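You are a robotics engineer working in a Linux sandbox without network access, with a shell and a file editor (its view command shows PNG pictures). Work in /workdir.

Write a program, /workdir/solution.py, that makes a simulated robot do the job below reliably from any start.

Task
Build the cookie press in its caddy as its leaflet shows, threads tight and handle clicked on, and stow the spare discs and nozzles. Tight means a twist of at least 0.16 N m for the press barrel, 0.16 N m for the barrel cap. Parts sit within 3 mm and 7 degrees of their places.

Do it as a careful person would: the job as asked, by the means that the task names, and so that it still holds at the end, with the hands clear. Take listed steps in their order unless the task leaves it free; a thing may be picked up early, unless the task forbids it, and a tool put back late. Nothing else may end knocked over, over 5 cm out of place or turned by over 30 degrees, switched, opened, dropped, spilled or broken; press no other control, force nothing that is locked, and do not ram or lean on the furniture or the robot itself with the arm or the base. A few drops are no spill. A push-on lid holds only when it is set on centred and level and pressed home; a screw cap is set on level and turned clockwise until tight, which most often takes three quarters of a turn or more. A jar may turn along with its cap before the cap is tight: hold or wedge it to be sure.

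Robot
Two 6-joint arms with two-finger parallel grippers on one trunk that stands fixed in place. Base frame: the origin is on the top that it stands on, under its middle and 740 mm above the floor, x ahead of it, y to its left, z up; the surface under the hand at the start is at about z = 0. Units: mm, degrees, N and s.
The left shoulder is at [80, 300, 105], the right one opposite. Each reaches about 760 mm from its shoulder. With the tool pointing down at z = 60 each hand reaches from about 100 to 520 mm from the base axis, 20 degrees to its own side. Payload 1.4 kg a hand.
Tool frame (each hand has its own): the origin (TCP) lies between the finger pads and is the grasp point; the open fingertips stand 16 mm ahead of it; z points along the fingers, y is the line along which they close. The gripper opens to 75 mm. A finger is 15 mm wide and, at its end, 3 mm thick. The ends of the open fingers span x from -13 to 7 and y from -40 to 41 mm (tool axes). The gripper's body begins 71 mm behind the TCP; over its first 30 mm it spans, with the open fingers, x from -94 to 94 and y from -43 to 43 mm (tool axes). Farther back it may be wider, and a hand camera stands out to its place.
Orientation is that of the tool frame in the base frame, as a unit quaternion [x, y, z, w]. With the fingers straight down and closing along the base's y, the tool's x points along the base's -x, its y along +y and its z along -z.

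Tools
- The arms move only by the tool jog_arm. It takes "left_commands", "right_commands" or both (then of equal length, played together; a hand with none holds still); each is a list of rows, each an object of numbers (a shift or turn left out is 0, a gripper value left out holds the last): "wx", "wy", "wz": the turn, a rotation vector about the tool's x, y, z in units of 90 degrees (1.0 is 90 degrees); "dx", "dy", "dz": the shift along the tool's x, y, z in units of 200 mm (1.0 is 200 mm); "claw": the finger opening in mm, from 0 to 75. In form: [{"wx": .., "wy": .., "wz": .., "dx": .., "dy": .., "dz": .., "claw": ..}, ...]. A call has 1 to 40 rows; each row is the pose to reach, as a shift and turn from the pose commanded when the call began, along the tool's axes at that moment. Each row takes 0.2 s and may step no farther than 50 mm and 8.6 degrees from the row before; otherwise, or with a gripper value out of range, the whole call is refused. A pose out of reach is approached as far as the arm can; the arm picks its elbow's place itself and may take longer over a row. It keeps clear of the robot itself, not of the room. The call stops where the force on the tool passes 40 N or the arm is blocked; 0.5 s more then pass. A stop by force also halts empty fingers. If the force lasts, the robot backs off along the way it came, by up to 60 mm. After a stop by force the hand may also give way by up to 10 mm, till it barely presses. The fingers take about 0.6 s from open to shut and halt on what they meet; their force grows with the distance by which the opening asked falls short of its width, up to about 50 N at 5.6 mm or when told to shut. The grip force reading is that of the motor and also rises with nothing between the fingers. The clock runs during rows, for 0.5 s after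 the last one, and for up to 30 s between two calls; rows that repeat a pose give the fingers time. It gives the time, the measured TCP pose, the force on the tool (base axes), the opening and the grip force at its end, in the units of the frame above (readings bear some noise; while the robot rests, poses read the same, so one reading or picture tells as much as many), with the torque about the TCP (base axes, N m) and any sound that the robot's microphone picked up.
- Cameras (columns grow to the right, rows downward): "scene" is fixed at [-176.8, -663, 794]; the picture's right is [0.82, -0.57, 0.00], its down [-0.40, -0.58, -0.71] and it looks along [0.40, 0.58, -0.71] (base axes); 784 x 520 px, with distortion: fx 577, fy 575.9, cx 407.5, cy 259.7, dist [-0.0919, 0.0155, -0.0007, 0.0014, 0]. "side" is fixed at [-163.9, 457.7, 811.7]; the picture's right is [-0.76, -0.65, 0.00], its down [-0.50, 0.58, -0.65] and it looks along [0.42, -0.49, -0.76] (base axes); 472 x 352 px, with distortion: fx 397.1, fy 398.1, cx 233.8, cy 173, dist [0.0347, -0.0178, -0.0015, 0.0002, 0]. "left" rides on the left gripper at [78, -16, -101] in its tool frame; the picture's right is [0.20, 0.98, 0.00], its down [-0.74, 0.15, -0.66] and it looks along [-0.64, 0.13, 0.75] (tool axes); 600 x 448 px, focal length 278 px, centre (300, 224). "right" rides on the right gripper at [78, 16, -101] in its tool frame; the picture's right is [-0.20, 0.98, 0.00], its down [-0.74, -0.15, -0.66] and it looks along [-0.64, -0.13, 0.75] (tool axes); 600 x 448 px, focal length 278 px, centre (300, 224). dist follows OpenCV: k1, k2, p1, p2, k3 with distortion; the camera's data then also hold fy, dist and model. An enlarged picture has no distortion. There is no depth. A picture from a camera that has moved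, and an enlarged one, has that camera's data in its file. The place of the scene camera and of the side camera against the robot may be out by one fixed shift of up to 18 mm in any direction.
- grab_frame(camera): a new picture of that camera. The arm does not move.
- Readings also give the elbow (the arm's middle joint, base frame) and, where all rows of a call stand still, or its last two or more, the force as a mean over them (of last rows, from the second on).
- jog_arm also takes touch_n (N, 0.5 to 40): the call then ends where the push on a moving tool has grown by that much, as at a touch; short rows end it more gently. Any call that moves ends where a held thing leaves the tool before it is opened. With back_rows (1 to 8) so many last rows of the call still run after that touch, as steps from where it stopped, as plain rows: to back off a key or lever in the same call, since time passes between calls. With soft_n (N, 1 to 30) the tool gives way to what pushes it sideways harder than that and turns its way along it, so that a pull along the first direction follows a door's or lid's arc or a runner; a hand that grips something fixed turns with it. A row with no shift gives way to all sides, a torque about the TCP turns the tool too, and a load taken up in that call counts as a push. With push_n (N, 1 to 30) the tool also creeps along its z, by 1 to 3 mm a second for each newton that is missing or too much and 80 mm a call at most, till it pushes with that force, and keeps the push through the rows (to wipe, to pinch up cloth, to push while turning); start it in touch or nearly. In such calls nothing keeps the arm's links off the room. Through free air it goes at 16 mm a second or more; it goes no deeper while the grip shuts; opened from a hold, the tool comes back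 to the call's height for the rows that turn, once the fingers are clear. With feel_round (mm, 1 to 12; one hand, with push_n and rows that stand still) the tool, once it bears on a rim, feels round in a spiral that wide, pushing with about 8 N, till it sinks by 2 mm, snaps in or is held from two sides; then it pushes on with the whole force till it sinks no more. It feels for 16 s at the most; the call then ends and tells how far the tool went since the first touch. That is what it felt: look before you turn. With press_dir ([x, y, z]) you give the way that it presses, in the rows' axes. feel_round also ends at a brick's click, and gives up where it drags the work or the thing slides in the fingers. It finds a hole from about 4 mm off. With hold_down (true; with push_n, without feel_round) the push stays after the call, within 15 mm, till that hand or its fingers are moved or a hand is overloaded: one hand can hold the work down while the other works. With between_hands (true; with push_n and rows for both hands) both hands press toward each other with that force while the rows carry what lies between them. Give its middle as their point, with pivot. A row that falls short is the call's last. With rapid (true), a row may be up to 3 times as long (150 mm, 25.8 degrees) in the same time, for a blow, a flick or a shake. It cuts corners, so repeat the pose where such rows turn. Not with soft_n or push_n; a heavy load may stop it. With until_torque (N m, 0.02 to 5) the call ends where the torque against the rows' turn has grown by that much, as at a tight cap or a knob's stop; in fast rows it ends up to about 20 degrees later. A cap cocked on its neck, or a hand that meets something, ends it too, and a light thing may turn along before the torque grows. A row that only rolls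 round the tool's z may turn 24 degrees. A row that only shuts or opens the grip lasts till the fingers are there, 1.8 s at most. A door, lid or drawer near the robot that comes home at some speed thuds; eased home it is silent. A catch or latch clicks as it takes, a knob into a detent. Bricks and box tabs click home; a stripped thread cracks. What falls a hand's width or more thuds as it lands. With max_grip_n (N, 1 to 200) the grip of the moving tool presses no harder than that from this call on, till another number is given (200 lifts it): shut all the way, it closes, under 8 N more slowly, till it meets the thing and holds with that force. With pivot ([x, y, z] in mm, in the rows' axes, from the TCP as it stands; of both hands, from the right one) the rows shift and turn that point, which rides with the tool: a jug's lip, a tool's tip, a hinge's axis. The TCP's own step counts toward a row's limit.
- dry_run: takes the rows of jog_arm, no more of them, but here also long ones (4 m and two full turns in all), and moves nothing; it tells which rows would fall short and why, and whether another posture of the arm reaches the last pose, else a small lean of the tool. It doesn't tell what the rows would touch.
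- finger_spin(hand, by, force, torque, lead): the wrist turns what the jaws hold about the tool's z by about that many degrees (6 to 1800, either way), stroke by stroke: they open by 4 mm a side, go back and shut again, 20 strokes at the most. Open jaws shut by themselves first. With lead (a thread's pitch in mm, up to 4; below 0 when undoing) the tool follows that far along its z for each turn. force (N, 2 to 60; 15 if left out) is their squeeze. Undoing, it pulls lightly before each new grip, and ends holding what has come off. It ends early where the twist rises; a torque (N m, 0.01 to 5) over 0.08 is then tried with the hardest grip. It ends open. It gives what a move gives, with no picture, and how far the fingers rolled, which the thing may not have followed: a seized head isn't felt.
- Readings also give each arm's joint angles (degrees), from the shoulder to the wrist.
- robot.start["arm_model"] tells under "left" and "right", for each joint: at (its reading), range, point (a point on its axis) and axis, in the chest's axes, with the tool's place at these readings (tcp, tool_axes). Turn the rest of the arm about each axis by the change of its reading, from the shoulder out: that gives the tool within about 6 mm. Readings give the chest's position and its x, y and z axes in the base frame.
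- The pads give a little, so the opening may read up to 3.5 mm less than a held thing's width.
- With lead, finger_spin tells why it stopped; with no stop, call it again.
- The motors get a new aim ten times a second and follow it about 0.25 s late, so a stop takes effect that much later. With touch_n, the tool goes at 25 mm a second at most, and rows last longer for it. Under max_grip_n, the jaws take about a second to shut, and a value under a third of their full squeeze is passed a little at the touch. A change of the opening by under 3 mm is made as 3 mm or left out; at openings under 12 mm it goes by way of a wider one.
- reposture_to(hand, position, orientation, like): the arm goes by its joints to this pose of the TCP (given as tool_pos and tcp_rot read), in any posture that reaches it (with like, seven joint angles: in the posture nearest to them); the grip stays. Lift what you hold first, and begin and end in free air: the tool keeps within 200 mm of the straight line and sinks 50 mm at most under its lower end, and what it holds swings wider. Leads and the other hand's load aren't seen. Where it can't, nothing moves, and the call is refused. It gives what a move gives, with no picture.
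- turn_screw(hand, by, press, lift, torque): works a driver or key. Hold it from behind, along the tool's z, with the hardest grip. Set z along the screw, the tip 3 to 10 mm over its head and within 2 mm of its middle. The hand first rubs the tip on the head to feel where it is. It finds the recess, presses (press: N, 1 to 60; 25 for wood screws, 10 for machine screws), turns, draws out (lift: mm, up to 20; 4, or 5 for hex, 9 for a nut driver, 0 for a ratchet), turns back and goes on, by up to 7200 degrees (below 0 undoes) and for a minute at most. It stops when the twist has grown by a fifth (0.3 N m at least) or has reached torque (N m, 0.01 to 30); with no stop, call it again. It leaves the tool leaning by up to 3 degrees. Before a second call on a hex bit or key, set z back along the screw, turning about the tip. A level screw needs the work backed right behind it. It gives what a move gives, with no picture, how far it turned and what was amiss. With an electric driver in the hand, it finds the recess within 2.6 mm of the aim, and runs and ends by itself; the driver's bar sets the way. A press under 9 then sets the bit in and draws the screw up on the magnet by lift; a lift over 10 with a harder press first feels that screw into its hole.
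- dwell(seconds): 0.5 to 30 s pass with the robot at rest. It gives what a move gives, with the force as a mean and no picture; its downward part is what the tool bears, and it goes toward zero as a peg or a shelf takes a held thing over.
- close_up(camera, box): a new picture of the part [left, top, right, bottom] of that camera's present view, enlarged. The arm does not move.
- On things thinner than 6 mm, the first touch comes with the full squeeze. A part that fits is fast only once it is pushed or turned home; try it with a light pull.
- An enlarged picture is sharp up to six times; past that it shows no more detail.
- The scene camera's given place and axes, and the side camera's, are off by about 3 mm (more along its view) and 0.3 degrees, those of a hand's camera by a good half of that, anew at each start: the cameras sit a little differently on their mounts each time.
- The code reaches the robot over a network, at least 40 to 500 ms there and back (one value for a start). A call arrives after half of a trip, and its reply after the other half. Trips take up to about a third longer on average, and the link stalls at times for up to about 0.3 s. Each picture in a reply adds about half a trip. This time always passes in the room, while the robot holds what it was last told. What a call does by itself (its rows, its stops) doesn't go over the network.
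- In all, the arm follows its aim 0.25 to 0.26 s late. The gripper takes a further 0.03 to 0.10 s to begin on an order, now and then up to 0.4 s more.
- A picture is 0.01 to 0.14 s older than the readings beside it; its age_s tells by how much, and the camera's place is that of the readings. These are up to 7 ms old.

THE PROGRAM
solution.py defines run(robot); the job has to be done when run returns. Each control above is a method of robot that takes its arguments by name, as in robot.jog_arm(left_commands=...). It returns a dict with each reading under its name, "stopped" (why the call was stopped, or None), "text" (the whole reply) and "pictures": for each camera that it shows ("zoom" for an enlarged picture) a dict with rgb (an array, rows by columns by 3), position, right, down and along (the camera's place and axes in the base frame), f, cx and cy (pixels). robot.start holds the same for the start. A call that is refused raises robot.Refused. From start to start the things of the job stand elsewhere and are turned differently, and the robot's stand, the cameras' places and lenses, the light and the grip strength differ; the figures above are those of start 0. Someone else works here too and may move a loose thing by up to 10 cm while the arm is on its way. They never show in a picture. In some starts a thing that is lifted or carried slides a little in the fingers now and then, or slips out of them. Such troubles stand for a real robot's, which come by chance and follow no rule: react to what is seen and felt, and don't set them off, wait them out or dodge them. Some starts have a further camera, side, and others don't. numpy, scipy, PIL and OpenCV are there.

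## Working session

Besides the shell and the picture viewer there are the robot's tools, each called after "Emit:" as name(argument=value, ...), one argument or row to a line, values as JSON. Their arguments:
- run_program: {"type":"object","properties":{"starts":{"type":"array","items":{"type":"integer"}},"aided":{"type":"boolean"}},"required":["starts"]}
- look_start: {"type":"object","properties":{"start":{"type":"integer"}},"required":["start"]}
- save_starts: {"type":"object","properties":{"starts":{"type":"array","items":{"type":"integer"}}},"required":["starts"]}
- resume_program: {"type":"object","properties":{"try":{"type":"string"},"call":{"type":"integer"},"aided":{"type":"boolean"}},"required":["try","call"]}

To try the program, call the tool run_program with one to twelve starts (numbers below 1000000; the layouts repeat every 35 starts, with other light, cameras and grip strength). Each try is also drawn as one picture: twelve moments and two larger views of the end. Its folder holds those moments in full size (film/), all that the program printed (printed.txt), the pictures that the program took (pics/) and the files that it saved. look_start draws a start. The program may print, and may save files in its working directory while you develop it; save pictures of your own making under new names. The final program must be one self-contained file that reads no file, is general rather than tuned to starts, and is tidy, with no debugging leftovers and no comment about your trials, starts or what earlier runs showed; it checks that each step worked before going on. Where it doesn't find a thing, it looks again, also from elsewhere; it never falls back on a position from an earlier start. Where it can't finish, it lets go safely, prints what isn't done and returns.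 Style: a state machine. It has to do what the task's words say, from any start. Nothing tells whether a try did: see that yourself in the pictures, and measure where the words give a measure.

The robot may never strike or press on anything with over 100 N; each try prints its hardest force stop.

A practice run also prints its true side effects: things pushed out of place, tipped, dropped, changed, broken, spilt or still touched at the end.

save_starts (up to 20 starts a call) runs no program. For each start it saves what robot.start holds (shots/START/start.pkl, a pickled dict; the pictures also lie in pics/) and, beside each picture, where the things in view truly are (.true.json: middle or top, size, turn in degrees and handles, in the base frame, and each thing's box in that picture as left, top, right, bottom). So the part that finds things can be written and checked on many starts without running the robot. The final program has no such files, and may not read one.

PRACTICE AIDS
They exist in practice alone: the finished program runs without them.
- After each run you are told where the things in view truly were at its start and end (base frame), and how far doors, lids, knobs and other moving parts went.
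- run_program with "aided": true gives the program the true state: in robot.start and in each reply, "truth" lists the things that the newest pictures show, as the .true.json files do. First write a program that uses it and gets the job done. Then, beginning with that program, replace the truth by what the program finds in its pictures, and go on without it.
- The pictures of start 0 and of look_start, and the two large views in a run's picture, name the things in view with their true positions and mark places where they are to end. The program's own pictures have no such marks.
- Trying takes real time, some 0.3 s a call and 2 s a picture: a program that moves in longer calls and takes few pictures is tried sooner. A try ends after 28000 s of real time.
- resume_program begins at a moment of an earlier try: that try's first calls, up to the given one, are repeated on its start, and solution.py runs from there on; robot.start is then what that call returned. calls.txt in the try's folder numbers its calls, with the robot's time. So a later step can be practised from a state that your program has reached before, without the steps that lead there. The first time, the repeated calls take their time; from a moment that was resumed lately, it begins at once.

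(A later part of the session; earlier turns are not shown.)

```bash
cd /workdir; cat src/e_world.py src/f_plan.py
```

```text
# ---------------------------------------------------------------- things, grips and room to move

Kind = namedtuple('Kind', 'shape skin least_match sure_match grips spins rests')
Grip = namedtuple('Grip', 'pose width lean cost')

PAD = 10.0
FLIP = turn(X, 180)
ANY_SPIN = np.arange(0, 360, 5.0)
LEANS = (0, 10, 20, 30, 40, 50, 60, 70, -15, -30, -45, -60)
LYING_LEANS = (90, 110, -90)


def side_grips(width, floors, cost=0.0, leans=LEANS):
    """Grips across a thing's axis, leaning off it, whose fingertips stay above one of the floors."""
    grips = []
    for rank, floor in enumerate(floors):
        for lean in leans:
            height = floor + (16 - PAD) * np.cos(np.radians(lean)) + 7 * abs(np.sin(np.radians(lean)))
            grips.append(Grip(shift(z=height) @ turn(Y, 180 - lean) @ shift(z=-PAD), width, lean,
                              cost + 6 * rank + 0.25 * min(abs(lean), 60) + 0.3 * np.clip(max(-lean, lean - 40), 0, 30)))
    return grips


def make_kind(shape, matches, grips=(), spins=ANY_SPIN, rests=(np.eye(4),)):
    """matches tells how well the edges must fit where the thing is expected, and how well anywhere else."""
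    skin = [polygon(radius, z, 10) for _, _, middle, _, _, half, radius in shape.blocks
            for z in np.linspace(middle - half, middle + half, 2 + int(half / 8))]
    return Kind(shape, np.vstack(skin), *matches, list(grips), spins, rests)


def disc_kind(paint):
    by_faces = Grip(turn(X, 90) @ shift(z=-18), 4.0, 90, 0.0)
    return make_kind(disc_shape(paint), (0.4 if paint == 'red' else 0.3, 0.52),
                     [by_faces] + side_grips(40, [-3.5, -0.8], 30), rests=[shift(z=2)])


KINDS = {
    'caddy': make_kind(caddy_shape(), (0.38, 0.6), spins=[0]),
    'drainer': make_kind(drainer_shape(), (0.34, 0.57), spins=[0]),
    'nozzle': make_kind(nozzle_shape(), (0.5, 0.6), side_grips(22, [3.5])),
    'ring': make_kind(ring_shape(), (0.35, 0.48),
                      [grip._replace(pose=turn(Z, 30) @ grip.pose) for grip in side_grips(52, [11.5])],
                      np.arange(0, 360, 60.0)),
    'barrel': make_kind(barrel_shape(), (0.55, 0.62), side_grips(43, [65, 85, 45]) + side_grips(43, [50], leans=LYING_LEANS),
                        rests=[np.eye(4), shift(z=27.5) @ turn(Y, 93)]),
    'plunger': make_kind(plunger_shape(), (0.45, 0.64), side_grips(10, [132, 100, 60])),
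    'cap': make_kind(cap_shape(), (0.42, 0.56), side_grips(53, [4])),
    'handle': make_kind(handle_shape(), (0.36, 0.52), side_grips(36, [13])),
    **{paint: disc_kind(paint) for paint in ('red', *SLOTS)},
}


class Thing:
    """A part of the job. It stands on the table, rides on another thing, is in a hand or is missing."""

    def __init__(self, name):
        self.name, self.kind, self.shape = name, KINDS[name], KINDS[name].shape
        self.base = self.local = self.last_seen = self.last_place = None
        self.seer = None  # the arm whose own camera has just placed it
        self.stray, self.setbacks = False, 0

    @property
    def pose(self):
        if isinstance(self.base, Arm):
            return self.base.tool() @ self.local
        return self.local if self.base is None else self.base.pose @ self.local

    @property
    def middle(self):
        return carry(self.pose, [self.shape.middle])[0]

    @property
    def root(self):
        return self.base if isinstance(self.base, Thing) else self

    @property
    def known(self):
        return self.root.local is not None

    @property
    def standing(self):
        return self.known and not isinstance(self.base, Arm)

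    def shown_by(self, fit, expected):
        """Whether a fit is good enough to be this thing; the farther from its expected pose, the better it must be."""
        distance = length((fit.pose - expected)[:3, 3])
        return fit.match > self.kind.least_match + np.clip(0.015 * (distance - 4), 0, 0.12)

    def unspun(self, pose, like):
        """The pose without any turn about the thing's own axis that can't be seen."""
        return pose @ turn(Z, heading((invert(pose) @ like)[:3, X])) if len(self.kind.spins) > 6 else pose

    def put(self, local, base=None, seer=None):
        self.base, self.local, self.stray, self.seer = base, local, False, seer

    def lose(self):
        """The thing has gone astray: it is somewhere near, and has to be looked for."""
        if self.known:
            self.last_seen, self.last_place = self.middle, (self.local, self.base) if self.standing else None
            self.base, self.local, self.stray = None, None, True


def box_corners(shape, pose, margin=0.0):
    return carry(pose, grid(*zip(shape.low - margin, shape.high + margin)))


def behind_backdrop(points):
    """Whether points lie behind the slanted plane along which leaflets lean at the back of the table."""
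    return points[..., X] > 505 + 0.5 * points[..., Z]


class Furniture:
    """Whatever stands about besides the job's things, as distances in a grid of cells."""

    CELL = 10.0
    CORNER = np.array([-400.0, -1100.0, 0.0])
    CELLS = (125, 220, 70)

    def __init__(self):
        places = self.CORNER + self.CELL * np.moveaxis(np.indices(self.CELLS), 0, -1)
        x, y, z = np.moveaxis(places, -1, 0)
        self.fixed = (np.hypot(x + 0.31 * np.maximum(z - 60, 0), y) < np.where(z < 90, 50, 32)) | (x > 690)
        self.fixed |= (z < 5) & (np.abs(x - 60) < 35) & (np.abs(np.abs(y) - 300) < 100)
        self.doubtful = ((z < 195) | (behind_backdrop(places) & (z < 295))) & (x > -60) & ~self.fixed
        self.doubtful &= np.hypot(x - 60, np.abs(y) - 300) > 115
        self.places = places[self.doubtful].astype(np.float32)
        self.seen_through = np.zeros(len(self.places), bool)
        self.votes = np.zeros(len(self.places), np.int8)
        self.build([])

    def carve(self, view):
        """Notes the cells through which the view sees the bare table or something that is known."""
        pixels = view.project(self.places)
        shown = view.shows(pixels) & (length(self.places - view.eye) < 650)
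        cluttered, known = view.pick(closed(view.strange, 18), pixels), view.pick(view.known, pixels)
        ends = view.eye + (self.places - view.eye) * (view.eye[Z] / np.maximum(view.eye[Z] - self.places[:, Z:], 1))
        harmless = known | (behind_backdrop(ends) & ~behind_backdrop(self.places))
        self.seen_through |= shown & ~cluttered & ~known
        self.votes += shown * np.where(harmless, 1, -1).astype(np.int8)

    def build(self, known):
        """Keeps what no view has cleared, as far as it could stand on the table beside the known shapes."""
        low = np.flatnonzero(self.places[:, Z] < 15)
        for shape, pose in known:
            self.seen_through[low[shape.distance(carry(invert(pose), self.places[low])) < 32]] = True
        taken = np.zeros(self.CELLS, bool)
        taken[self.doubtful] = ~self.seen_through & (self.votes <= 0)
        for level in range(1, 31):
            below = taken[..., level - 1]
            taken[..., level] &= ndimage.binary_dilation(below, np.ones((3, 3))) if level % 2 else below
        taken[..., 0] = False
        taken[..., 8:22] |= taken[..., 6:20]
        self.field = (ndimage.distance_transform_edt(~(taken | self.fixed)) * self.CELL).astype(np.float32)

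    def doubts(self):
        """A sample of the places that count as taken only because no view has cleared them."""
        return self.CORNER + 2 * self.CELL * np.argwhere((self.doubtful & (self.field == 0))[::2, ::2, ::2])

    def distance(self, points):
        cells = np.moveaxis((points - self.CORNER) / self.CELL, -1, 0)
        return ndimage.map_coordinates(self.field, cells, order=1, mode='nearest')


class NoWay(Setback):
    """No free way was found, and the arm has not moved."""


class World:
    """What is known of the table, and the ways that an arm can take over it while the other one rests or holds a part."""

    JOINT_LEVERS = np.array([5, 5, 4, 3, 3, 1.5])
    WAY_MARGIN = 14.0

    def __init__(self, arms, things):
        self.arms, self.things = arms, things
        self.furniture = Furniture()
        self.daring = 0.0  # how much of the margins is given up, when no other way is found
        self.random = np.random.default_rng(0)

    def named(self, name):
        return [thing for thing in self.things if thing.name == name]

    def riders(self, base):
        return [thing for thing in self.things if thing.base is base]

    def whole(self, base, without=()):
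        """One shape for a thing and all that rides on it."""
        shape = Shape()
        shape.include(base.shape, np.eye(4))
        for rider in self.riders(base):
            if rider not in without:
                shape.include(rider.shape, rider.local)
        return shape

    def shapes(self, without=()):
        return [(thing.shape, thing.pose) for thing in self.things
                if thing.known and thing not in without and thing.root not in without]

    def scene(self, without=()):
        """The shapes that may be in the way of a camera."""
        return self.shapes(without) + [arm.fingers() for arm in self.arms]

    def obstacles(self, without=()):
        """The things that stand about, and the room within which a stray one may be."""
        shapes = [(thing.shape, thing.pose) for thing in self.things if thing.standing and thing not in without]
        for thing in self.things:
            if thing.stray:
                room = Shape()
                room.enclose(grid([-130, 130], [-130, 130], [0, self.whole(thing).high[Z]]))
                room.block(0, room.high[Z], 130)
                shapes.append((room, shift(*thing.last_seen[:2])))
        return shapes

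    def ground(self, spots):
        """The height of what a loose thing would rest on at these spots."""
        heights = np.zeros(len(spots))
        for name, top in (('caddy', DECK), ('drainer', 6.0)):
            for tray in self.named(name):
                if tray.known:
                    heights[(np.abs(carry(invert(tray.pose), spots)) < tray.shape.high)[:, :2].all(1)] = top
        return heights

    def clearance(self, arm, angles, opening, obstacles, load=None):
        """How much room the arm, and the points that it carries, have beyond their margins."""
        load = np.zeros((0, 3)) if load is None else load
        links, moving = arm.links(angles), arm.spheres[:, 0] >= 2
        spheres = np.concatenate([arm.body(links, opening)[:, moving], carry(links[:, 5], load)], 1)
        size = np.r_[arm.spheres[moving, 4:6].sum(1), np.full(len(load), 2)]
        own = arm.own_gap(angles, opening, load)
        gaps = [np.maximum(own - SURELY_FREE, own / 5) + self.daring / 5, spheres[..., 2] - size,
                self.furniture.distance(spheres) - size - 8 + self.daring]
        for other in self.arms:
            if other is not arm:
                big = other.spheres[:, 4] > 10
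                theirs = other.body(other.links(other.angles if other.load else REST), 75)[big]
                gaps.append(length(spheres[:, size > 9, None] - theirs) - size[size > 9, None] - other.spheres[big, 4] - 35)
        room = np.min([gap.reshape(len(angles), -1).min(1) for gap in gaps], 0)
        for shape, pose in obstacles:
            local = carry(invert(pose), spheres)
            rows, columns = np.nonzero(((local > shape.low - size[:, None] - 30)
                                        & (local < shape.high + size[:, None] + 30)).all(-1))
            np.minimum.at(room, rows, shape.distance(local[rows, columns]) - size[columns])
        return np.minimum(room, 30)

    def route(self, arm, start, goal, opening):
        """Corners of a free way between two sets of joint angles, or None."""
        obstacles = self.obstacles() + [(other.load.shape, other.load.pose) for other in self.arms
                                        if other.load and other is not arm]
        load = carry(arm.load.local, arm.load.kind.skin) if arm.load else None
        ends = np.array([start, goal])
        room_at_ends = self.clearance(arm, ends, opening, obstacles, load)

        def free(angles):
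            from_ends = length((angles[:, None] - ends) * self.JOINT_LEVERS)
            need = np.minimum((room_at_ends - 1.5 + 0.15 * from_ends).min(1), self.WAY_MARGIN)
            return (self.clearance(arm, angles, opening, obstacles, load) >= need) & (joint_room(angles) >= 0)

        raised = grid([0], [-6, -14, -25, -40], [0, -10], [0], [0], [0])
        nodes = [*(ends[:, None] + raised).reshape(-1, 6), *(np.r_[end[0], REST[1:]] for end in ends)]
        scatter = self.random.normal([0, -14, -5, 0, 0, 0], [15, 14, 14, 10, 12, 25], (160, 6))
        scatter *= self.random.choice([0.4, 1, 1, 1.6], (160, 1))
        nodes = np.vstack([nodes, np.repeat(ends, 80, 0) + scatter])
        nodes = np.vstack([ends, nodes[free(nodes)]])
        spans = length((nodes[:, None] - nodes) * self.JOINT_LEVERS)
        costs, checked = spans + 40, set()
        for _ in range(250):
            before = dijkstra(costs, indices=1, return_predecessors=True)[1]
            way = [0]
            while way[-1] > 1 or len(way) == 1:
                way.append(before[way[-1]])
            if way[-1] < 0:
                return None
            for a, b in zip(way, way[1:]):
                if (a, b) not in checked and not free(np.linspace(nodes[a], nodes[b], 2 + int(spans[a, b] / 10))).all():
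                    costs[a, b] = costs[b, a] = np.inf
                    break
                checked |= {(a, b), (b, a)}
            else:
                return nodes[way[1:]]
        return None

    def travel(self, arm, goal, opening=None):
        for other in self.arms:
            if other is not arm and not other.load and np.abs(other.angles - REST).max() > 5 and goal is not REST:
                self.travel(other, REST)
        if not arm.in_step:
            arm.get_in_step()
        for stops in ([goal], [REST, goal], [goal]):
            legs = [self.route(arm, start, end, max(opening or 0, arm.opening)) for start, end in zip([arm.angles, *stops], stops)]
            if all(leg is not None for leg in legs):
                return arm.follow(np.vstack(legs), opening)
        arm.troubles.append(goal)
        raise NoWay(f'the {arm.name} arm has no free way')


# ---------------------------------------------------------------- planning a transfer

Stance = namedtuple('Stance', 'cost place rise')
Transfer = namedtuple('Transfer', 'cost arm grip source target final')


def wide_opening(grip):
    return min(max(grip.width + 24, 40 if grip.width > 5 else 26), 75)


def loose_opening(grip):
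    return grip.width + 11


def raised(pose, rise):
    return shift(z=rise) @ pose


def swung(pose, centre, angle):
    """The pose, turned about the vertical through a point."""
    return shift(*centre) @ turn(Z, angle) @ shift(*-centre) @ pose


def likenesses(thing, pose):
    """The poses in which the thing looks and sits the same."""
    poses = pose @ turn(Z, thing.kind.spins)
    return np.concatenate([poses, poses @ FLIP]) if thing.kind.shape.low[Z] < 0 else poses


def stances(world, arm, thing, pose, grips, opening, lift):
    """For each numbered grip the best way to hold the thing at that pose, coming and going straight down and up."""
    places = likenesses(thing, pose)
    obstacles = world.obstacles([thing]) + [(thing.shape, pose)]
    top = carry(pose, thing.kind.skin)[:, Z].max()
    found = {}
    for number, grip in grips.items():
        tools = places @ grip.pose
        rises = np.maximum(top + 16 - carry(tools, [[-6.5, 0, 16], [7, 0, 16]])[..., Z].min(1), lift)
        angles = arm.solve(raised(tools[:, None], rises[:, None] * [0, 0.3, 0.65, 1]))
        room = joint_room(angles).min(1)
        slant = angle_between(tools[:, :3, Z], np.array([0, 0, -1]))
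        for barred in arm.barred:
            room[length(angles - barred).min(1) < 3] = 0
        able = np.flatnonzero((room > 2) & (slant < 75) & (np.ptp(angles, axis=1).max(1) < 70))
        if not len(able):
            continue
        able = able[::1 + len(able) // 17]
        gap = world.clearance(arm, angles[able].reshape(-1, 6), opening(grip), obstacles).reshape(-1, 4)
        cost = (4 * np.maximum(7 - room[able], 0) + 5 * np.maximum(3 - gap[:, 0], 0) + 0.5 * np.maximum(12 - gap[:, 3], 0)
                + 0.15 * slant[able] + np.abs(angles[able, 0] - [0, 10, 0, 0, 90, 0]) @ [0.03, 0.12, 0, 0, 0.1, 0.04])
        for trouble in arm.troubles:
            cost += 30 * np.exp(-(length(angles[able] - trouble).min(1) / 20) ** 2)
        cost[gap.min(1) < 0] = np.inf
        if np.isfinite(cost.min()):
            best = able[cost.argmin()]
            found[number] = Stance(cost.min(), places[best], rises[best])
    return found


def swing_range(world, arm, thing, tool, centre, opening):
    """How far the hand can swing either way about the vertical through the centre."""
    turns = np.arange(-100, 101, 5)
    angles = arm.solve(swung(tool, centre, turns))
    free = joint_room(angles) > 4
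    free[free] = world.clearance(arm, angles[free], opening, world.obstacles([thing])) > 0 if free.any() else []
    return turns[(turns < 0) & ~free].max(initial=-105) + 5, turns[(turns > 0) & ~free].min(initial=105) - 5


def free_spots(world, thing, near):
    """Open places on the table, those on the way between the near points first."""
    others = world.obstacles([thing])
    ys = [pose[Y, 3] for _, pose in world.obstacles()]
    spots = grid(np.arange(130, 480, 35.0), np.arange(min(ys) - 40, max(ys) + 40, 35.0), [8.0])
    gap = np.min([world.furniture.distance(spots + [0, 0, 25]) - 25]
                 + [shape.distance(carry(invert(pose), spots)) for shape, pose in others], 0) - thing.shape.high[X]
    reach = np.min([np.abs(length(spots[:, :2] - [60, arm.side * 300]) - 300) for arm in world.arms], 0)
    cost = sum(length(spots - point) for point in near) + 5 * np.maximum(80 - gap, 0) + reach
    return spots[gap > 30][np.argsort(cost[gap > 30])]


def stops_for(world, thing, goal):
    """Poses on the table where the thing could be set down on its way: upright first, then lying too."""
    spots = free_spots(world, thing, [thing.middle, goal[:3, 3]])
    upright, *lying = thing.kind.rests
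    for spot in spots[:12]:
        yield shift(*spot[:2]) @ upright
    for number, spot in enumerate(spots[:90:2]):
        for rest in [upright] + lying:
            pose = turn(Z, 137.0 * number) @ rest
            pose = shift(*spot[:2] - carry(pose, [thing.shape.middle])[0, :2]) @ pose
            skin = carry(pose, thing.kind.skin)
            if all(shape.distance(carry(invert(at), skin)).min() > 25 for shape, at in world.obstacles([thing])):
                yield pose


def plan_transfer(world, thing, step, goal, held=None):
    """The next move of the thing: to its goal, or to a stop where it can be taken anew.

    For a thing in a hand, held is the grip that the hand has on it.
    """
    grips = dict(enumerate(thing.kind.grips + ([held] if held else [])))

    def holds(pose, some, opening, rise):
        return {(arm, number): stance for arm in world.arms
                for number, stance in stances(world, arm, thing, pose, some, opening, rise).items()}

    if held:
        sources = {(thing.base, len(grips) - 1): Stance(0.0, thing.pose, 0.0)}
    else:
        sources = holds(thing.pose, grips, wide_opening, max(step.lift, 40) if thing.root.name == 'caddy' else 40)
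    fitting = {number: grip for number, grip in grips.items() if step.leans[0] <= grip.lean <= step.leans[1]}
    onward = {}
    for (arm, number), stance in holds(goal, fitting, loose_opening, step.lift).items():
        grip = grips[number]
        cost = stance.cost + grip.cost + step.awkwardness(world, arm, thing, stance.place @ grip.pose, grip)
        if np.isfinite(cost):
            onward[arm, number] = cost, stance, True
    stops, poses, best, patience = [], stops_for(world, thing, goal), None, 8
    while sources and onward and patience:
        for stop in stops + stops:
            rest = min([stance.cost + onward[hold][0] for hold, stance in stop.items()
                        if hold in onward and grips[hold[1]] is not held], default=np.inf)
            for hold, stance in stop.items():
                cost = stance.cost + grips[hold[1]].cost + 50 + rest
                if cost < onward.get(hold, [np.inf])[0]:
                    onward[hold] = cost, stance, False
        best = min((Transfer(stance.cost + onward[hold][0] + 20 * (thing.seer not in (None, hold[0])), hold[0],
                             grips[hold[1]], stance, *onward[hold][1:])
                    for hold, stance in sources.items() if hold in onward), key=lambda plan: plan.cost, default=None)
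        pose = next(poses, None)
        if pose is None or (best and best.final and best.cost < 90):
            break
        stops.append(holds(pose, grips, wide_opening, 40))
        patience -= best is not None
    return best
```

```bash
cd /workdir; sed -n 1,330p src/h_job.py
```

```text
# ---------------------------------------------------------------- the job

class Step:
    """A part and its seat in the caddy's frame.

    The part first meets its mate mouth mm above the place where it comes to rest, and the
    finish, if there is one, takes it another sink mm down to the seat.
    """

    def __init__(self, name, seat, mouth, leans, finish=None, sink=0.0):
        self.name, self.seat, self.mouth, self.leans, self.finish, self.sink = name, seat, mouth, leans, finish, sink
        self.stowing = name == 'nozzle' or name in SLOTS
        self.play = 1.5 if finish == 'drop' else 2.8
        self.lift = sink + mouth + 20
        self.part, self.setbacks, self.misses, self.turned = None, 0, 0, 0.0
        self.loose = self.sought = False

    def needs_witness(self):
        """Whether the hand's own camera won't do: the part is too long for it, or has missed before."""
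        return self.mouth > 100 or self.misses > 0

    def awkwardness(self, world, arm, thing, tool, grip):
        """What the finish adds to the cost of holding the part at its seat like that."""
        if self.finish == 'screw':
            low, high = swing_range(world, arm, thing, tool, (tool @ invert(grip.pose))[:3, 3], loose_opening(grip))
            return 1500 / (high - low) if high - low >= 35 else np.inf
        if self.finish == 'press':
            return 3 * max(16 + arm.solve(tool)[3] - JOINT_HIGH[3], 0)
        return 0.0


class Swing:
    """The arc on which a hand screws a part on, and how many strokes running have met the torque."""

    def __init__(self, tool, centre, low, high):
        self.tool, self.centre, self.low, self.high, self.stops = tool, centre, low, high, 0

    def angle(self, tool):
        return twist_between(self.tool, tool)[5]

    def path(self, start, end, pace, rise):
        angles = np.linspace(start, end, 2 + int(abs(end - start) / pace))[1:]
        return swung(raised(self.tool, rise), self.centre, angles)


def leaflet_steps():
    return [
        *(Step(paint, shift(*at, 34) @ turn(X, 90), 14, (90, 90)) for paint, at in SLOTS.items()),
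        *(Step('nozzle', shift(*at, DECK), 14, (-30, 50)) for at in PEGS),
        Step('ring', shift(z=DECK), 9, (-30, 50)),
        Step('red', shift(z=41), 5, (-30, 40), 'drop'),
        Step('barrel', shift(z=33), 4, (-15, 30), 'screw', 5.5),
        Step('plunger', shift(z=43), 115, (0, 60)),
        Step('cap', shift(z=146), 51, (0, 50), 'screw', 6.0),
        Step('handle', shift(z=191.3), 11, (0, 50), 'press', 1.2),
    ]


class Job:
    """The state machine: each state is a method that returns the next state, or None at the end."""

    SETBACKS_PER_STEP = 12
    MOST_STATES = 900
    TIGHT_TORQUE = 0.35

    def __init__(self, robot):
        self.robot = robot
        self.arms = [Arm(robot, 'left', 1), Arm(robot, 'right', -1)]
        names = ['caddy', 'drainer', 'cap', 'ring', 'handle', 'barrel', 'plunger', *['nozzle'] * 4, *DRAINER_PLACES]
        self.world = World(self.arms, [Thing(name) for name in names])
        self.caddy, drainer = self.world.things[:2]
        for paint, place in DRAINER_PLACES.items():
            self.world.named(paint)[0].put(place, drainer)
        self.survey, self.calibration = Survey(self.world), Calibration(self.arms, self.caddy)
        self.steps = leaflet_steps()
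        self.step, self.arm = self.steps[0], self.arms[0]
        self.thing = self.plan = self.place = self.site = self.tool = self.swing = None
        self.resume = self.wake

    def run(self, state):
        for _ in range(self.MOST_STATES):
            trace('state', self, state)
            try:
                state = state()
            except (Setback, self.robot.Refused, ValueError, IndexError) as trouble:
                print(f'Setback: {trouble}')
                trace('trouble', trouble)
                self.step.setbacks += 1
                if isinstance(trouble, NoWay):
                    self.world.daring = min(self.world.daring + 3, 12)
                state = self.recover if self.step.setbacks < 1.5 * self.SETBACKS_PER_STEP else None
            if state is None:
                break
        for last_act in (self.lay_down, self.park):
            try:
                last_act()
            except (Setback, self.robot.Refused) as trouble:
                print(f'Setback: {trouble}')

    # ---- getting to know the table

    def wake(self):
        for arm in self.arms:
            arm.get_in_step()
            lifted = np.r_[arm.aim[0], max(arm.aim[1] - 32, REST[1]), arm.aim[2:]]
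            arm.follow([lifted, np.r_[arm.aim[0], REST[1:]], REST])
        self.resume = self.find_caddy
        return self.find_caddy

    def find_caddy(self):
        ahead = self.survey.nearness([[290, y] for y in range(-300, 1, 50)], 300)
        self.survey.search([self.caddy], ahead, 8, UNCALIBRATED)
        self.survey.views = []
        if not self.caddy.known:
            raise Setback('the caddy is not to be seen')
        self.calibration.forget_caddy()
        return self.calibrate

    def calibrate(self):
        """Learns each arm's errors by looking at the caddy from several postures."""
        caddy = self.caddy
        for arm in sorted(self.arms, key=lambda arm: -arm.side * caddy.middle[Y]):
            good = 0
            for _ in range(8):
                deck = carry(caddy.pose, grid(np.linspace(-140, 140, 6), [-45, 45], [DECK]))
                if good == 5 or not self.survey.lookouts[arm].face(deck):
                    break
                reach, turns = (50, range(-8, 9, 2)) if good < 2 else (15, (0,))
                view = arm.look(box_corners(caddy.shape, caddy.pose, reach))
                fit = relocate(caddy.shape, caddy.pose, view, [arm.fingers()], reach, turns, UNCALIBRATED)
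                trace('calibrate', caddy, view, caddy.shape, fit)
                good += fit.match > 0.5 and self.calibration.update(arm, view, fit)
            if good < 2 and arm.side * caddy.middle[Y] > -200:
                caddy.put(None)
                raise Setback('the caddy is not where it was seen')
        self.resume = self.take_stock
        return self.take_stock

    def take_stock(self):
        things = self.world.things
        around = np.exp(-((Survey.PLACES[:, Y] - self.caddy.middle[Y]) / 560) ** 4)
        self.survey.search([thing for thing in things if thing.local is None], around, 14)
        self.survey.chart([thing.middle for thing in things if thing.known], 5)
        self.resume = self.choose
        return self.choose

    def seek(self):
        """Looks for what is missing, first where it was last seen."""
        missing = [thing for thing in self.world.things if thing.local is None]
        last = [thing.last_seen for thing in missing if thing.last_seen is not None]
        needed = [self.caddy] + [thing.root for thing in self.world.named(self.step.name)]
        if last:
            self.survey.search(missing, self.survey.nearness(last, 130), 4)
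        if not all(thing.known for thing in needed):
            self.survey.search(missing, self.survey.nearness([thing.middle for thing in self.world.things
                                                              if thing.known] + last, 300), 8)
        if not all(thing.known for thing in needed):
            self.step.setbacks += 2
        for thing in missing:
            if thing.local is None:
                thing.put(*thing.last_place or [None])
        self.survey.chart()
        return self.choose

    # ---- taking a part

    def choose(self):
        """Picks the next step of the leaflet and plans the next move of its part."""
        if self.arm.load:
            return self.replan if self.caddy.known or self.step.setbacks >= self.SETBACKS_PER_STEP else self.seek
        left = [step for step in self.steps if not step.part
                and not (step.stowing and step.setbacks >= self.SETBACKS_PER_STEP)]
        if not left or left[0].setbacks >= self.SETBACKS_PER_STEP:
            return None
        if left[0] is not self.step:
            self.world.daring = 0.0
            for arm in self.arms:
                arm.troubles, arm.barred = [], []
        self.step = step = left[0]
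        placed = [other.part for other in self.steps]
        things = [thing for thing in self.world.named(step.name) if thing not in placed and thing.known]
        if not things or not self.caddy.known or any(thing.stray for thing in self.world.things):
            return self.seek
        goal = self.caddy.pose @ step.seat
        for self.thing in sorted(things, key=lambda thing: (thing.setbacks // 4, length(thing.pose[:3, 3] - goal[:3, 3]))):
            if self.thing.local is step.seat and not step.loose:
                return self.check
            self.plan = plan_transfer(self.world, self.thing, step, goal)
            if self.plan:
                self.arm = self.plan.arm
                return self.vet
        return self.review

    def vet(self):
        """Close to its own body the robot holds a hand back, so it is asked before the hand sets out."""
        arm, plan = self.arm, self.plan
        for stance in (plan.source, plan.target):
            for angles in arm.solve(raised(stance.place @ plan.grip.pose, stance.rise * np.array([0, 0.65, 1]))):
                if not arm.may_reach(angles, wide_opening(plan.grip)):
                    arm.barred.append(angles)
                    self.step.setbacks += 0.1
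                    return self.choose
        return self.approach

    def review(self):
        """No way was found: looks anew at the part and at what stands round it."""
        thing = self.thing
        arm = max(self.arms, key=lambda arm: arm.side * thing.middle[Y])
        corners = box_corners(thing.shape, thing.pose, 30)
        if not thing.base and self.survey.lookouts[arm].face(corners):
            view = arm.look(corners, 4)
            fit = relocate(thing.shape, thing.pose, view, self.world.scene([thing]), 25, (-6, 0, 6))
            trace('approach', thing, view, thing.shape, fit)
            if not thing.shown_by(fit, thing.pose):
                thing.lose()
                raise Setback(f'the {thing.name} part is not where it was')
            thing.put(levelled(fit.pose, thing.pose))
        self.survey.chart([thing.middle, (self.caddy.pose @ self.step.seat)[:3, 3]], 3)
        raise NoWay(f'there is no way to take the {thing.name} part to its place')

    def refit(self, base, arm, view, without=()):
        """Where a tray and its load are in the arm's view, or in a wider one; else the tray is given up for lost."""
        shape = self.world.whole(base, without)
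        scene = self.world.scene([base]) + [(thing.shape, thing.pose) for thing in without]
        for wider in (False, True):
            view = arm.look(box_corners(shape, base.pose, 10)) if wider else view
            fit = relocate(shape, base.pose, view, scene, 14, (-3, 0, 3), (4, 4, 2, 0.6, 0.6, 1.5))
            trace('refit', base, view, shape, fit)
            if base.shown_by(fit, base.pose):
                base.put(levelled(fit.pose, base.pose))
                return fit.pose
        base.lose()
        raise Setback(f'the {base.name} is not where it was')

    def approach(self):
        """Hovers over the part and sees where exactly it is."""
        arm, thing, grip, source = self.arm, self.thing, self.plan.grip, self.plan.source
        self.world.travel(arm, arm.solve(raised(source.place @ grip.pose, source.rise)), wide_opening(grip))
        view = arm.look(box_corners(thing.shape, source.place, 40 if thing.base else 22), 4)
        guess = source.place
        if thing.base:
            guess = invert(thing.base.pose) @ guess
            self.site = self.refit(thing.base, arm, view)
            guess = self.site @ guess
            fit = align(thing.shape, guess, [view], self.world.scene([thing]), guess, (1, 1, 0.7, 1, 1, 1))
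        else:
            fit = relocate(thing.shape, guess, view, self.world.scene([thing]), 20, (-6, 0, 6))
        trace('approach', thing, view, thing.shape, fit)
        if not thing.shown_by(fit, guess):
            thing.lose()
            raise Setback(f'the {thing.name} part is not where it was')
        self.place = thing.unspun(fit.pose, source.place)
        if not thing.base:
            thing.put(levelled(self.place @ invert(source.place) @ thing.pose, thing.pose), seer=arm)
        moved = twist_between(source.place, self.place)
        if max(length(moved[:3]), length(moved[3:])) > 9:
            self.step.setbacks += 0.5
            return self.choose
        on_ring = thing.base is self.caddy and self.step.finish == 'drop'
        return self.push_home if on_ring else self.grasp

    def push_home(self):
        """Feels for the top of a disc that lies askew on the ring, then pushes it into its recess by the rim."""
        arm, seat = self.arm, self.site @ self.step.seat
        tool, off = self.place @ self.plan.grip.pose, (self.place - seat)[:3, 3]
        self.tool = shift(*self.place[:3, 3] + [0, 0, 2] - carry(tool, [[0, 0, 16]])[0]) @ tool
        arm.set_jaws(0)
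        arm.settle(raised(self.tool, 10))
        arm.glide(raised(self.tool, -5), 5)
        trace('down', self, 'felt')
        level, outward = raised(self.tool, max(self.height() - 1, -off[Z])), unit(off * [1, 1, 0])
        tip = np.abs(outward @ tool[:3, :2]) @ [6.8, 1.8]
        start, end = (shift(*outward * (radius + tip)) @ level for radius in (25, 16.5 - off @ outward))
        arm.glide(raised(level, 9))
        arm.glide(raised(start, 9))
        arm.settle(start, 5, weights=(0.4, 0.4, 1.5, 0.5, 0.5, 0.5))
        trace('down', self, 'start')
        arm.glide(end, 1.5)
        trace('down', self, 'end')
        arm.glide(raised(start, 9), 5)
        arm.glide(raised(self.tool, self.plan.source.rise))
        arm.set_jaws(loose_opening(self.plan.grip))
        self.thing.put(self.step.seat, self.caddy)
        return self.check

    def holding(self):
        width = self.plan.grip.width
        return max(width - 5, 0.8) < self.arm.opening < width + 2.5

    def grasp(self):
        arm, thing, grip, rise = self.arm, self.thing, self.plan.grip, self.plan.source.rise
        self.tool = self.place @ grip.pose
        arm.settle(raised(self.tool, 0.8 * rise), within=1.5)
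        arm.settle(raised(self.tool, 14))
        arm.settle(self.tool, 7)
        if length(twist_between(self.tool, arm.tool())[:3]) > 3.5:
            raise Setback(f'the fingers did not get round the {thing.name} part')
        arm.set_jaws(0, 6)
        trace('grasp', self)
        if not self.holding():
            arm.set_jaws(wide_opening(grip))
            if thing.base is self.caddy and not self.step.loose:
                thing.put(self.step.seat, self.caddy)
            elif self.step.setbacks > 1:
                thing.lose()
            raise Setback(f'the {thing.name} part was not gripped')
        if self.step.loose and thing.local is self.step.seat:
            self.site = self.place
            return self.fasten
        planned = invert(grip.pose)
        thing.put(nudge(planned, twist_between(planned, invert(arm.tool()) @ self.place) * [1, 0, 1, 0, 1, 0]), arm)
        arm.load = thing
        arm.glide(raised(self.tool, rise), 15)
        return self.bring

    # ---- bringing it to its place

    def replan(self):
        """Plans anew for the grip that the hand now has."""
        thing, step = self.thing, self.step
        if step.setbacks >= self.SETBACKS_PER_STEP:
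            return self.abandon
        plan = plan_transfer(self.world, thing, step, self.caddy.pose @ step.seat, self.held())
        if plan is None:
            return self.abandon
        self.plan = plan
        return self.bring

    def abandon(self):
        """Chooses any free place on the table for the part in the hand."""
```

```bash
cd /workdir; sed -n 331,650p src/h_job.py
```

```text
        thing, held = self.thing, self.held()
        for drop in (0, 5, 12, 25):
            for pose in stops_for(self.world, thing, thing.pose):
                for stance in stances(self.world, self.arm, thing, raised(pose, drop), {0: held}, loose_opening, 40).values():
                    self.plan = self.plan._replace(grip=held, target=stance, final=False)
                    return self.bring
        raise Setback(f'there is no place to put the {thing.name} part down')

    def has_slid(self):
        slid = twist_between(self.plan.grip.pose, invert(self.thing.local))
        return max(length(slid[:3]), length(slid[3:])) > 7

    def held(self):
        """The grip that the hand has on its part."""
        grip = self.plan.grip
        if not self.has_slid():
            return grip._replace(cost=0.0)
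        pose = invert(self.thing.local)
        return grip._replace(pose=pose, lean=np.degrees(np.arctan2(-pose[Z, X], -pose[Z, Z])) if grip.width > 5 else grip.lean)

    def see_grip(self, views, leeway=(2.5, 0.7, 2.5, 0.7, 2.5, 0.7)):
        """Measures how the part sits between the fingers; tells whether the views showed that."""
        thing, tool, scene = self.thing, self.arm.tool(), self.world.scene([self.thing])
        fit = align(thing.shape, thing.pose, views, scene, thing.pose, leeway, tool[:3, :3])
        trace('in hand', thing, views[-1], thing.shape, fit, scene=scene)
        if fit.match < 0.62:
            slid = slid_fit(thing.shape, thing.pose, tool @ shift(z=PAD), views, scene, leeway)
            trace('slid', thing, views[0], thing.shape, slid, scene=scene)
            fit = slid if slid.match > max(fit.match + 0.12, thing.kind.sure_match) else fit
        if fit.match > max(thing.kind.least_match, 0.35):
            thing.put(invert(tool) @ thing.unspun(fit.pose, thing.pose), self.arm)
        return fit.match > thing.kind.least_match

    def bring(self):
        """Carries the part over its place and looks at both."""
        arm, thing, plan, step = self.arm, self.thing, self.plan, self.step
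        self.world.travel(arm, arm.solve(raised(plan.target.place @ plan.grip.pose, plan.target.rise)))
        if not self.holding():
            raise Setback(f'the {thing.name} part has left the hand')
        corners = box_corners(thing.shape, thing.pose, 12)
        if plan.final:
            self.site, self.place = self.caddy.pose, invert(self.caddy.pose) @ plan.target.place
            if step.needs_witness():
                return self.witness
            view = arm.look(np.vstack([corners, self.around_seat()]))
            self.site = self.refit(self.caddy, arm, view)
            if not self.see_grip([view]):
                return self.witness
        else:
            self.see_grip([arm.look(corners)])
        return self.replan if self.has_slid() else self.insert if plan.final else self.set_down

    def witness(self):
        """The other hand looks from two sides at how the part hangs over its mate."""
        helper = next(arm for arm in self.arms if arm is not self.arm)
        mouth = raised(self.site @ self.step.seat, self.step.sink + self.step.mouth)[:3, 3]
        points, views = mouth + grid([-40, 40], [-40, 40], [-35, 55]), []
        for _ in range(2):
            if self.survey.lookouts[helper].face(points, [self.site[:3, Z]] + [view.eye - mouth for view in views]):
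                views.append(helper.look(points))
                views[-1].move(self.site @ invert(self.refit(self.caddy, helper, views[-1])))
                self.caddy.put(self.site)
        self.world.travel(helper, REST)
        seen = bool(views) and self.see_grip(views, (4, 4, 3, 1.5, 2.5, 1.5))
        if not seen and self.step.misses > 1 and self.step.name not in DRAINER_PLACES:
            return self.abandon
        return self.replan if self.has_slid() else self.insert

    def around_seat(self):
        """Points round the part's seat, down to the deck, for a camera to take in."""
        seat = self.step.seat[:3, 3]
        return carry(self.caddy.pose, grid(seat[X] + np.array([-55, 55]), seat[Y] + np.array([-55, 55]),
                                           [DECK, min(seat[Z] + self.step.mouth, 158)]))

    def height(self):
        return self.arm.tool()[Z, 3] - self.tool[Z, 3]

    def lower(self, height):
        """Lowers the part in stages to that height over its place; tells whether it got there untouched."""
        start = self.height()
        for aim in np.linspace(start, height, 2 + int(abs(start - height) / 16))[1:]:
            self.arm.glide(raised(self.tool, aim), 8)
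            if self.height() > aim + 7:
                return False
        self.arm.settle(raised(self.tool, height), within=1.5)
        return True

    def set_down(self):
        self.tool = self.plan.target.place @ invert(self.thing.local)
        if self.lower(12):
            self.arm.glide(raised(self.tool, -4), 5)
        self.let_go(self.plan.target.place, None)
        return self.choose

    def let_go(self, local, base):
        arm = self.arm
        arm.glide(raised(self.tool, max(self.height(), 0) - 1.5))
        arm.set_jaws(loose_opening(self.plan.grip))
        arm.load = None
        self.thing.put(local, base)
        arm.glide(raised(self.tool, self.plan.target.rise), 15)

    def insert(self):
        arm, thing, step = self.arm, self.thing, self.step
        mouth, step.turned, step.sought, arm.sounds = step.sink + step.mouth, 0.0, False, ''
        self.tool = self.site @ self.place @ invert(thing.local)
        if not self.lower(mouth + 8):
            return self.miss
        if not step.needs_witness():
            self.site = self.refit(self.caddy, arm, arm.look(self.around_seat()))
        aside = 1.3 * np.sqrt(max(step.misses - 1, 0)) * turn(Z, 137.5 * step.misses)[:3, X]
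        self.tool = shift(*aside) @ self.site @ self.place @ invert(thing.local)
        arm.settle(raised(self.tool, mouth + 3), 5)
        for aim in [*np.arange(mouth - 10, step.sink, -13), step.sink - 5]:
            limit = max(aim + 6, step.sink + 4) + 5 * (step.finish == 'drop')
            arm.glide(raised(self.tool, aim), 5 if aim > mouth - 12 else 8)
            trace('down', self, aim)
            for push, radius in ((10, 3.5), (3.5, 5)):
                if self.height() > limit:
                    self.jiggle(aim, push, radius)
            if self.height() > limit:
                return self.miss
        if step.finish == 'drop':
            arm.settle(raised(self.tool, self.height() + 1.5), 5, within=0.5)
        return self.fasten if step.sink else self.release

    def jiggle(self, aim, push, radius):
        """Stirs a part that has caught on its mate's rim, and makes up for how far the soft joints let it drift."""
        arm, caught = self.arm, self.height()
        arm.stir(raised(self.tool, max(aim - 3, caught - push)), radius)
        arm.glide(raised(self.tool, max(aim - 3, caught - 10)))
        trace('down', self, 'stirred')
        if self.height() > caught - 2:
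            arm.goal = arm.solve(shift(*(arm.tool() - self.tool)[:2, 3]) @ arm.tool(arm.goal))

    def miss(self):
        """The part has stopped short. It may have slid in the fingers and be home; else it is lifted off again."""
        arm, thing, step = self.arm, self.thing, self.step
        arm.glide(raised(self.tool, self.height() - 2))
        if step.finish == 'screw':
            self.see_grip([arm.look(box_corners(thing.shape, thing.pose, 30))])
            off = twist_between(self.site @ self.place, thing.pose)
            if self.has_slid() and length(off[:2]) < 4 and off[Z] < step.sink + 4 and length(off[3:5]) < 4:
                self.tool = raised(arm.tool(), -step.sink)
                return self.fasten
        step.misses += 1
        arm.glide(raised(self.tool, max(self.plan.target.rise, self.height() + 15)), 10)
        raise Setback(f'the {thing.name} part did not go in')

    def fasten(self):
        """From here on the part counts as sitting on its mate, and is not lifted any more."""
        self.arm.load, self.step.loose = None, True
        self.thing.put(self.step.seat, self.caddy)
        return self.press if self.step.finish == 'press' else self.start_screwing

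    def start_screwing(self):
        arm = self.arm
        self.swing = Swing(self.tool, self.site[:3, 3], *swing_range(self.world, arm, self.thing, self.tool, self.site[:3, 3],
                                                                     loose_opening(self.plan.grip)))
        arm.send([arm.solve(raised(self.tool, self.thread_left() - 7))] * 2)
        return self.stroke

    def thread_left(self):
        """About how far the part still has to sink."""
        return self.step.sink * max(1 - self.step.turned / 750, 0)

    def stroke(self):
        """Turns the part clockwise, as far as the wrist goes or until the torque is met."""
        arm, step, swing = self.arm, self.step, self.swing
        start = swing.angle(arm.tool())
        path = swing.path(start, swing.low, 2 if swing.stops else 4, self.thread_left() - 7)
        ran = arm.send(arm.within_limits(arm.solve(path)), until_torque=self.TIGHT_TORQUE)
        turned = start - swing.angle(arm.tool())
        trace('stroke', self, start, start - turned, step.turned)
        if not ran and 'torque' not in str(arm.reading['stopped']):
            raise Setback(f'the {step.name} could not be turned')
        swing.stops = 0 if ran else 1 if turned > 12 else swing.stops + 1
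        step.turned += turned
        if step.turned > 2000:
            step.setbacks = self.SETBACKS_PER_STEP
            raise Setback(f'the {step.name} does not get tight')
        return self.swing_back

    def swing_back(self):
        """Lets go and swings back for a new grip. The thread is tight once a fresh stroke met the torque at once."""
        arm, swing, tight = self.arm, self.swing, self.swing.stops > 1
        if not arm.in_step:
            arm.get_in_step()
        start = swing.angle(arm.tool())
        arm.goal = arm.aim
        arm.glide(swing.path(start, start, 1, self.thread_left())[-1])
        arm.set_jaws(loose_opening(self.plan.grip))
        path = arm.solve(swing.path(start, 0 if tight else swing.high, 6, self.thread_left()))
        if not arm.send(arm.within_limits([*path, path[-1]])):
            raise Setback(f'the hand met something as it swung round the {self.step.name}')
        arm.goal = arm.aim
        if tight:
            self.step.loose = False
            arm.glide(raised(self.tool, self.plan.target.rise), 15)
            return self.check
        arm.set_jaws(0, 6)
        if not self.holding():
            raise Setback(f'the {self.step.name} was not gripped again')
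        return self.stroke

    def press(self):
        """Pushes the handle down, harder and harder, until it clicks."""
        arm, step = self.arm, self.step
        touching = arm.solve(raised(self.tool, self.height() - 1))
        for force in range(6, 34, 3):
            if 'snap' in arm.sounds or not arm.send([arm.within_limits(touching + arm.lead_for([0, 0, -force]))] * 4):
                break
            trace('down', self, force)
        step.loose = 'snap' not in arm.sounds
        if not arm.in_step:
            arm.get_in_step()
        arm.follow([touching])
        self.let_go(step.seat, self.caddy)
        if step.loose:
            raise Setback('the handle did not click')
        return self.check

    def release(self):
        self.let_go(self.step.seat, self.caddy)
        return self.check

    def check(self):
        """Looks whether the part sits where it should, from elsewhere too while there is doubt."""
        arm, thing, step, astray = self.arm, self.thing, self.step, None
        lookout = self.survey.lookouts[arm]
        for look in range(3):
            corners = box_corners(thing.shape, thing.pose, 5)
            points = np.vstack([self.around_seat(), corners])
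            if (look or not lookout.faces(points, thing.pose[:3, Z])) and not lookout.face(points, [thing.pose[:3, Z]]):
                break
            view = arm.look(points)
            site = self.refit(self.caddy, arm, view, [thing])
            view.move(self.caddy.pose @ invert(site))
            seat, scene = thing.pose, self.world.scene([thing])
            fit = align(thing.shape, seat, [view], scene, seat, (2, 2, 3, 3, 3, 3))
            if fit.match < 0.6:
                perched = relocate(thing.shape, raised(seat, 1.5), view, scene, 10, leeway=(4, 4, 1, 3, 3, 3))
                fit = perched if perched.match > fit.match + 0.05 else fit
            trace('check', thing, view, thing.shape, fit, seat=seat)
            if thing.shown_by(fit, seat):
                off = length(np.cross((fit.pose - seat)[:3, 3], unit(seat[:3, 3] - view.eye)))
                if off < step.play and angle_between(fit.pose[:3, Z], seat[:3, Z]) < 2 * step.play:
                    step.part = thing
                    return self.choose
                astray = invert(self.caddy.pose) @ fit.pose
        if astray is not None:
            thing.put(astray, self.caddy)
        elif step.sought:
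            print(f'The {thing.name} part went in by feel and lies nowhere else, but is hard to see.')
            step.part = thing
            return self.choose
        else:
            thing.lose()
            step.sought = True
        raise Setback(f'the {thing.name} part is not in its place')

    # ---- trouble and the end

    def recover(self):
        """Notes whether the hand still holds its part, and gets it clear."""
        for arm in self.arms:
            if not arm.in_step:
                arm.get_in_step()
        arm = self.arm
        arm.troubles = arm.troubles[-8:] + [arm.angles]
        if self.thing:
            self.thing.setbacks += 1
        if arm.load and not self.holding():
            arm.load.lose()
            arm.load = None
        if self.plan and not arm.load and 0.8 < arm.opening < loose_opening(self.plan.grip) - 3:
            arm.set_jaws(loose_opening(self.plan.grip))
        tool = arm.tool()
        for rise in (50, 30, 15):
            if tool[Z, 3] < 200 and joint_room(arm.solve(raised(tool, rise))) > 1:
                arm.goal = arm.aim
                arm.glide(raised(tool, rise))
                break
        return self.resume

    def lay_down(self):
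        """Lowers a part that is still in the hand until it touches, and lets go of it."""
        arm, thing = self.arm, self.arm.load
        if thing:
            arm.get_in_step()
            tool, drop = arm.tool(), carry(thing.pose, thing.kind.skin)[:, Z].min()
            path = arm.solve(raised(tool, -np.arange(0, max(drop, 0) + 5, 5)))
            arm.send(path[joint_room(path) > 0], touch_n=6)
            arm.get_in_step()
            arm.set_jaws(loose_opening(self.plan.grip))
            thing.put(thing.pose)
            arm.load = None
            arm.glide(tool)

    def park(self):
        for arm in self.arms:
            self.world.travel(arm, REST)

    def report(self):
        undone = [step.name for step in self.steps if not step.part]
        print('Not done: ' + ', '.join(undone) if undone else 'The press is built and the spare parts are stowed.')


def run(robot):
    job = Job(robot)
    job.run(job.wake)
    job.report()
```

```bash
cd /workdir; grep -n "short:\|stopped:" runs/039_start80/log.txt | head -40 | cut -c1-400
```

```text
123:165 !! short: row 1 (row 1: the arm would meet the robot's body; short by 3.0 mm and 0.0 degrees)
133:171 !! short: row 1 (row 1: the arm would meet the robot's body; short by 3.0 mm and 0.0 degrees)
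143:177 !! short: row 1 (row 1: the arm would meet the robot's body; short by 5.0 mm and 0.0 degrees)
153:183 !! short: row 2 (row 2: the arm would meet the robot's body; short by 7.0 mm and 0.0 degrees)
220:274 !! short: row 1 (row 1: the arm would meet the robot's body; short by 3.0 mm and 0.0 degrees)
230:281 !! short: row 1 (row 1: the arm would meet the robot's body; short by 6.0 mm and 0.0 degrees)
240:287 !! short: row 1 (row 1: the arm would meet the robot's body; short by 4.0 mm and 0.0 degrees)
250:293 !! short: row 2 (row 2: the arm would meet the robot's body; short by 7.0 mm and 0.0 degrees)
260:299 !! short: row 1 (row 1: the arm would meet the robot's body; short by 4.0 mm and 0.0 degrees)
270:305 !! short: row 1 (row 1: the arm would meet the robot's body; short by 4.0 mm and 0.0 degrees)
280:311 !! short: row 2 (row 2: the arm would meet the robot's body; short by 8.0 mm and 0.0 degrees)
290:318 !! short: row 1 (row 1: the arm would meet the robot's body; short by 6.0 mm and 0.0 degrees)
300:324 !! short: row 1 (row 1: the arm would meet the robot's body; short by 3.0 mm and 0.0 degrees)
310:330 !! short: row 2 (row 2: the arm would meet the robot's body; short by 7.0 mm and 0.0 degrees)
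320:336 !! short: row 1 (row 1: the arm would meet the robot's body; short by 5.0 mm and 0.0 degrees)
330:342 !! short: row 1 (row 1: the arm would meet the robot's body; short by 5.0 mm and 0.0 degrees)
```

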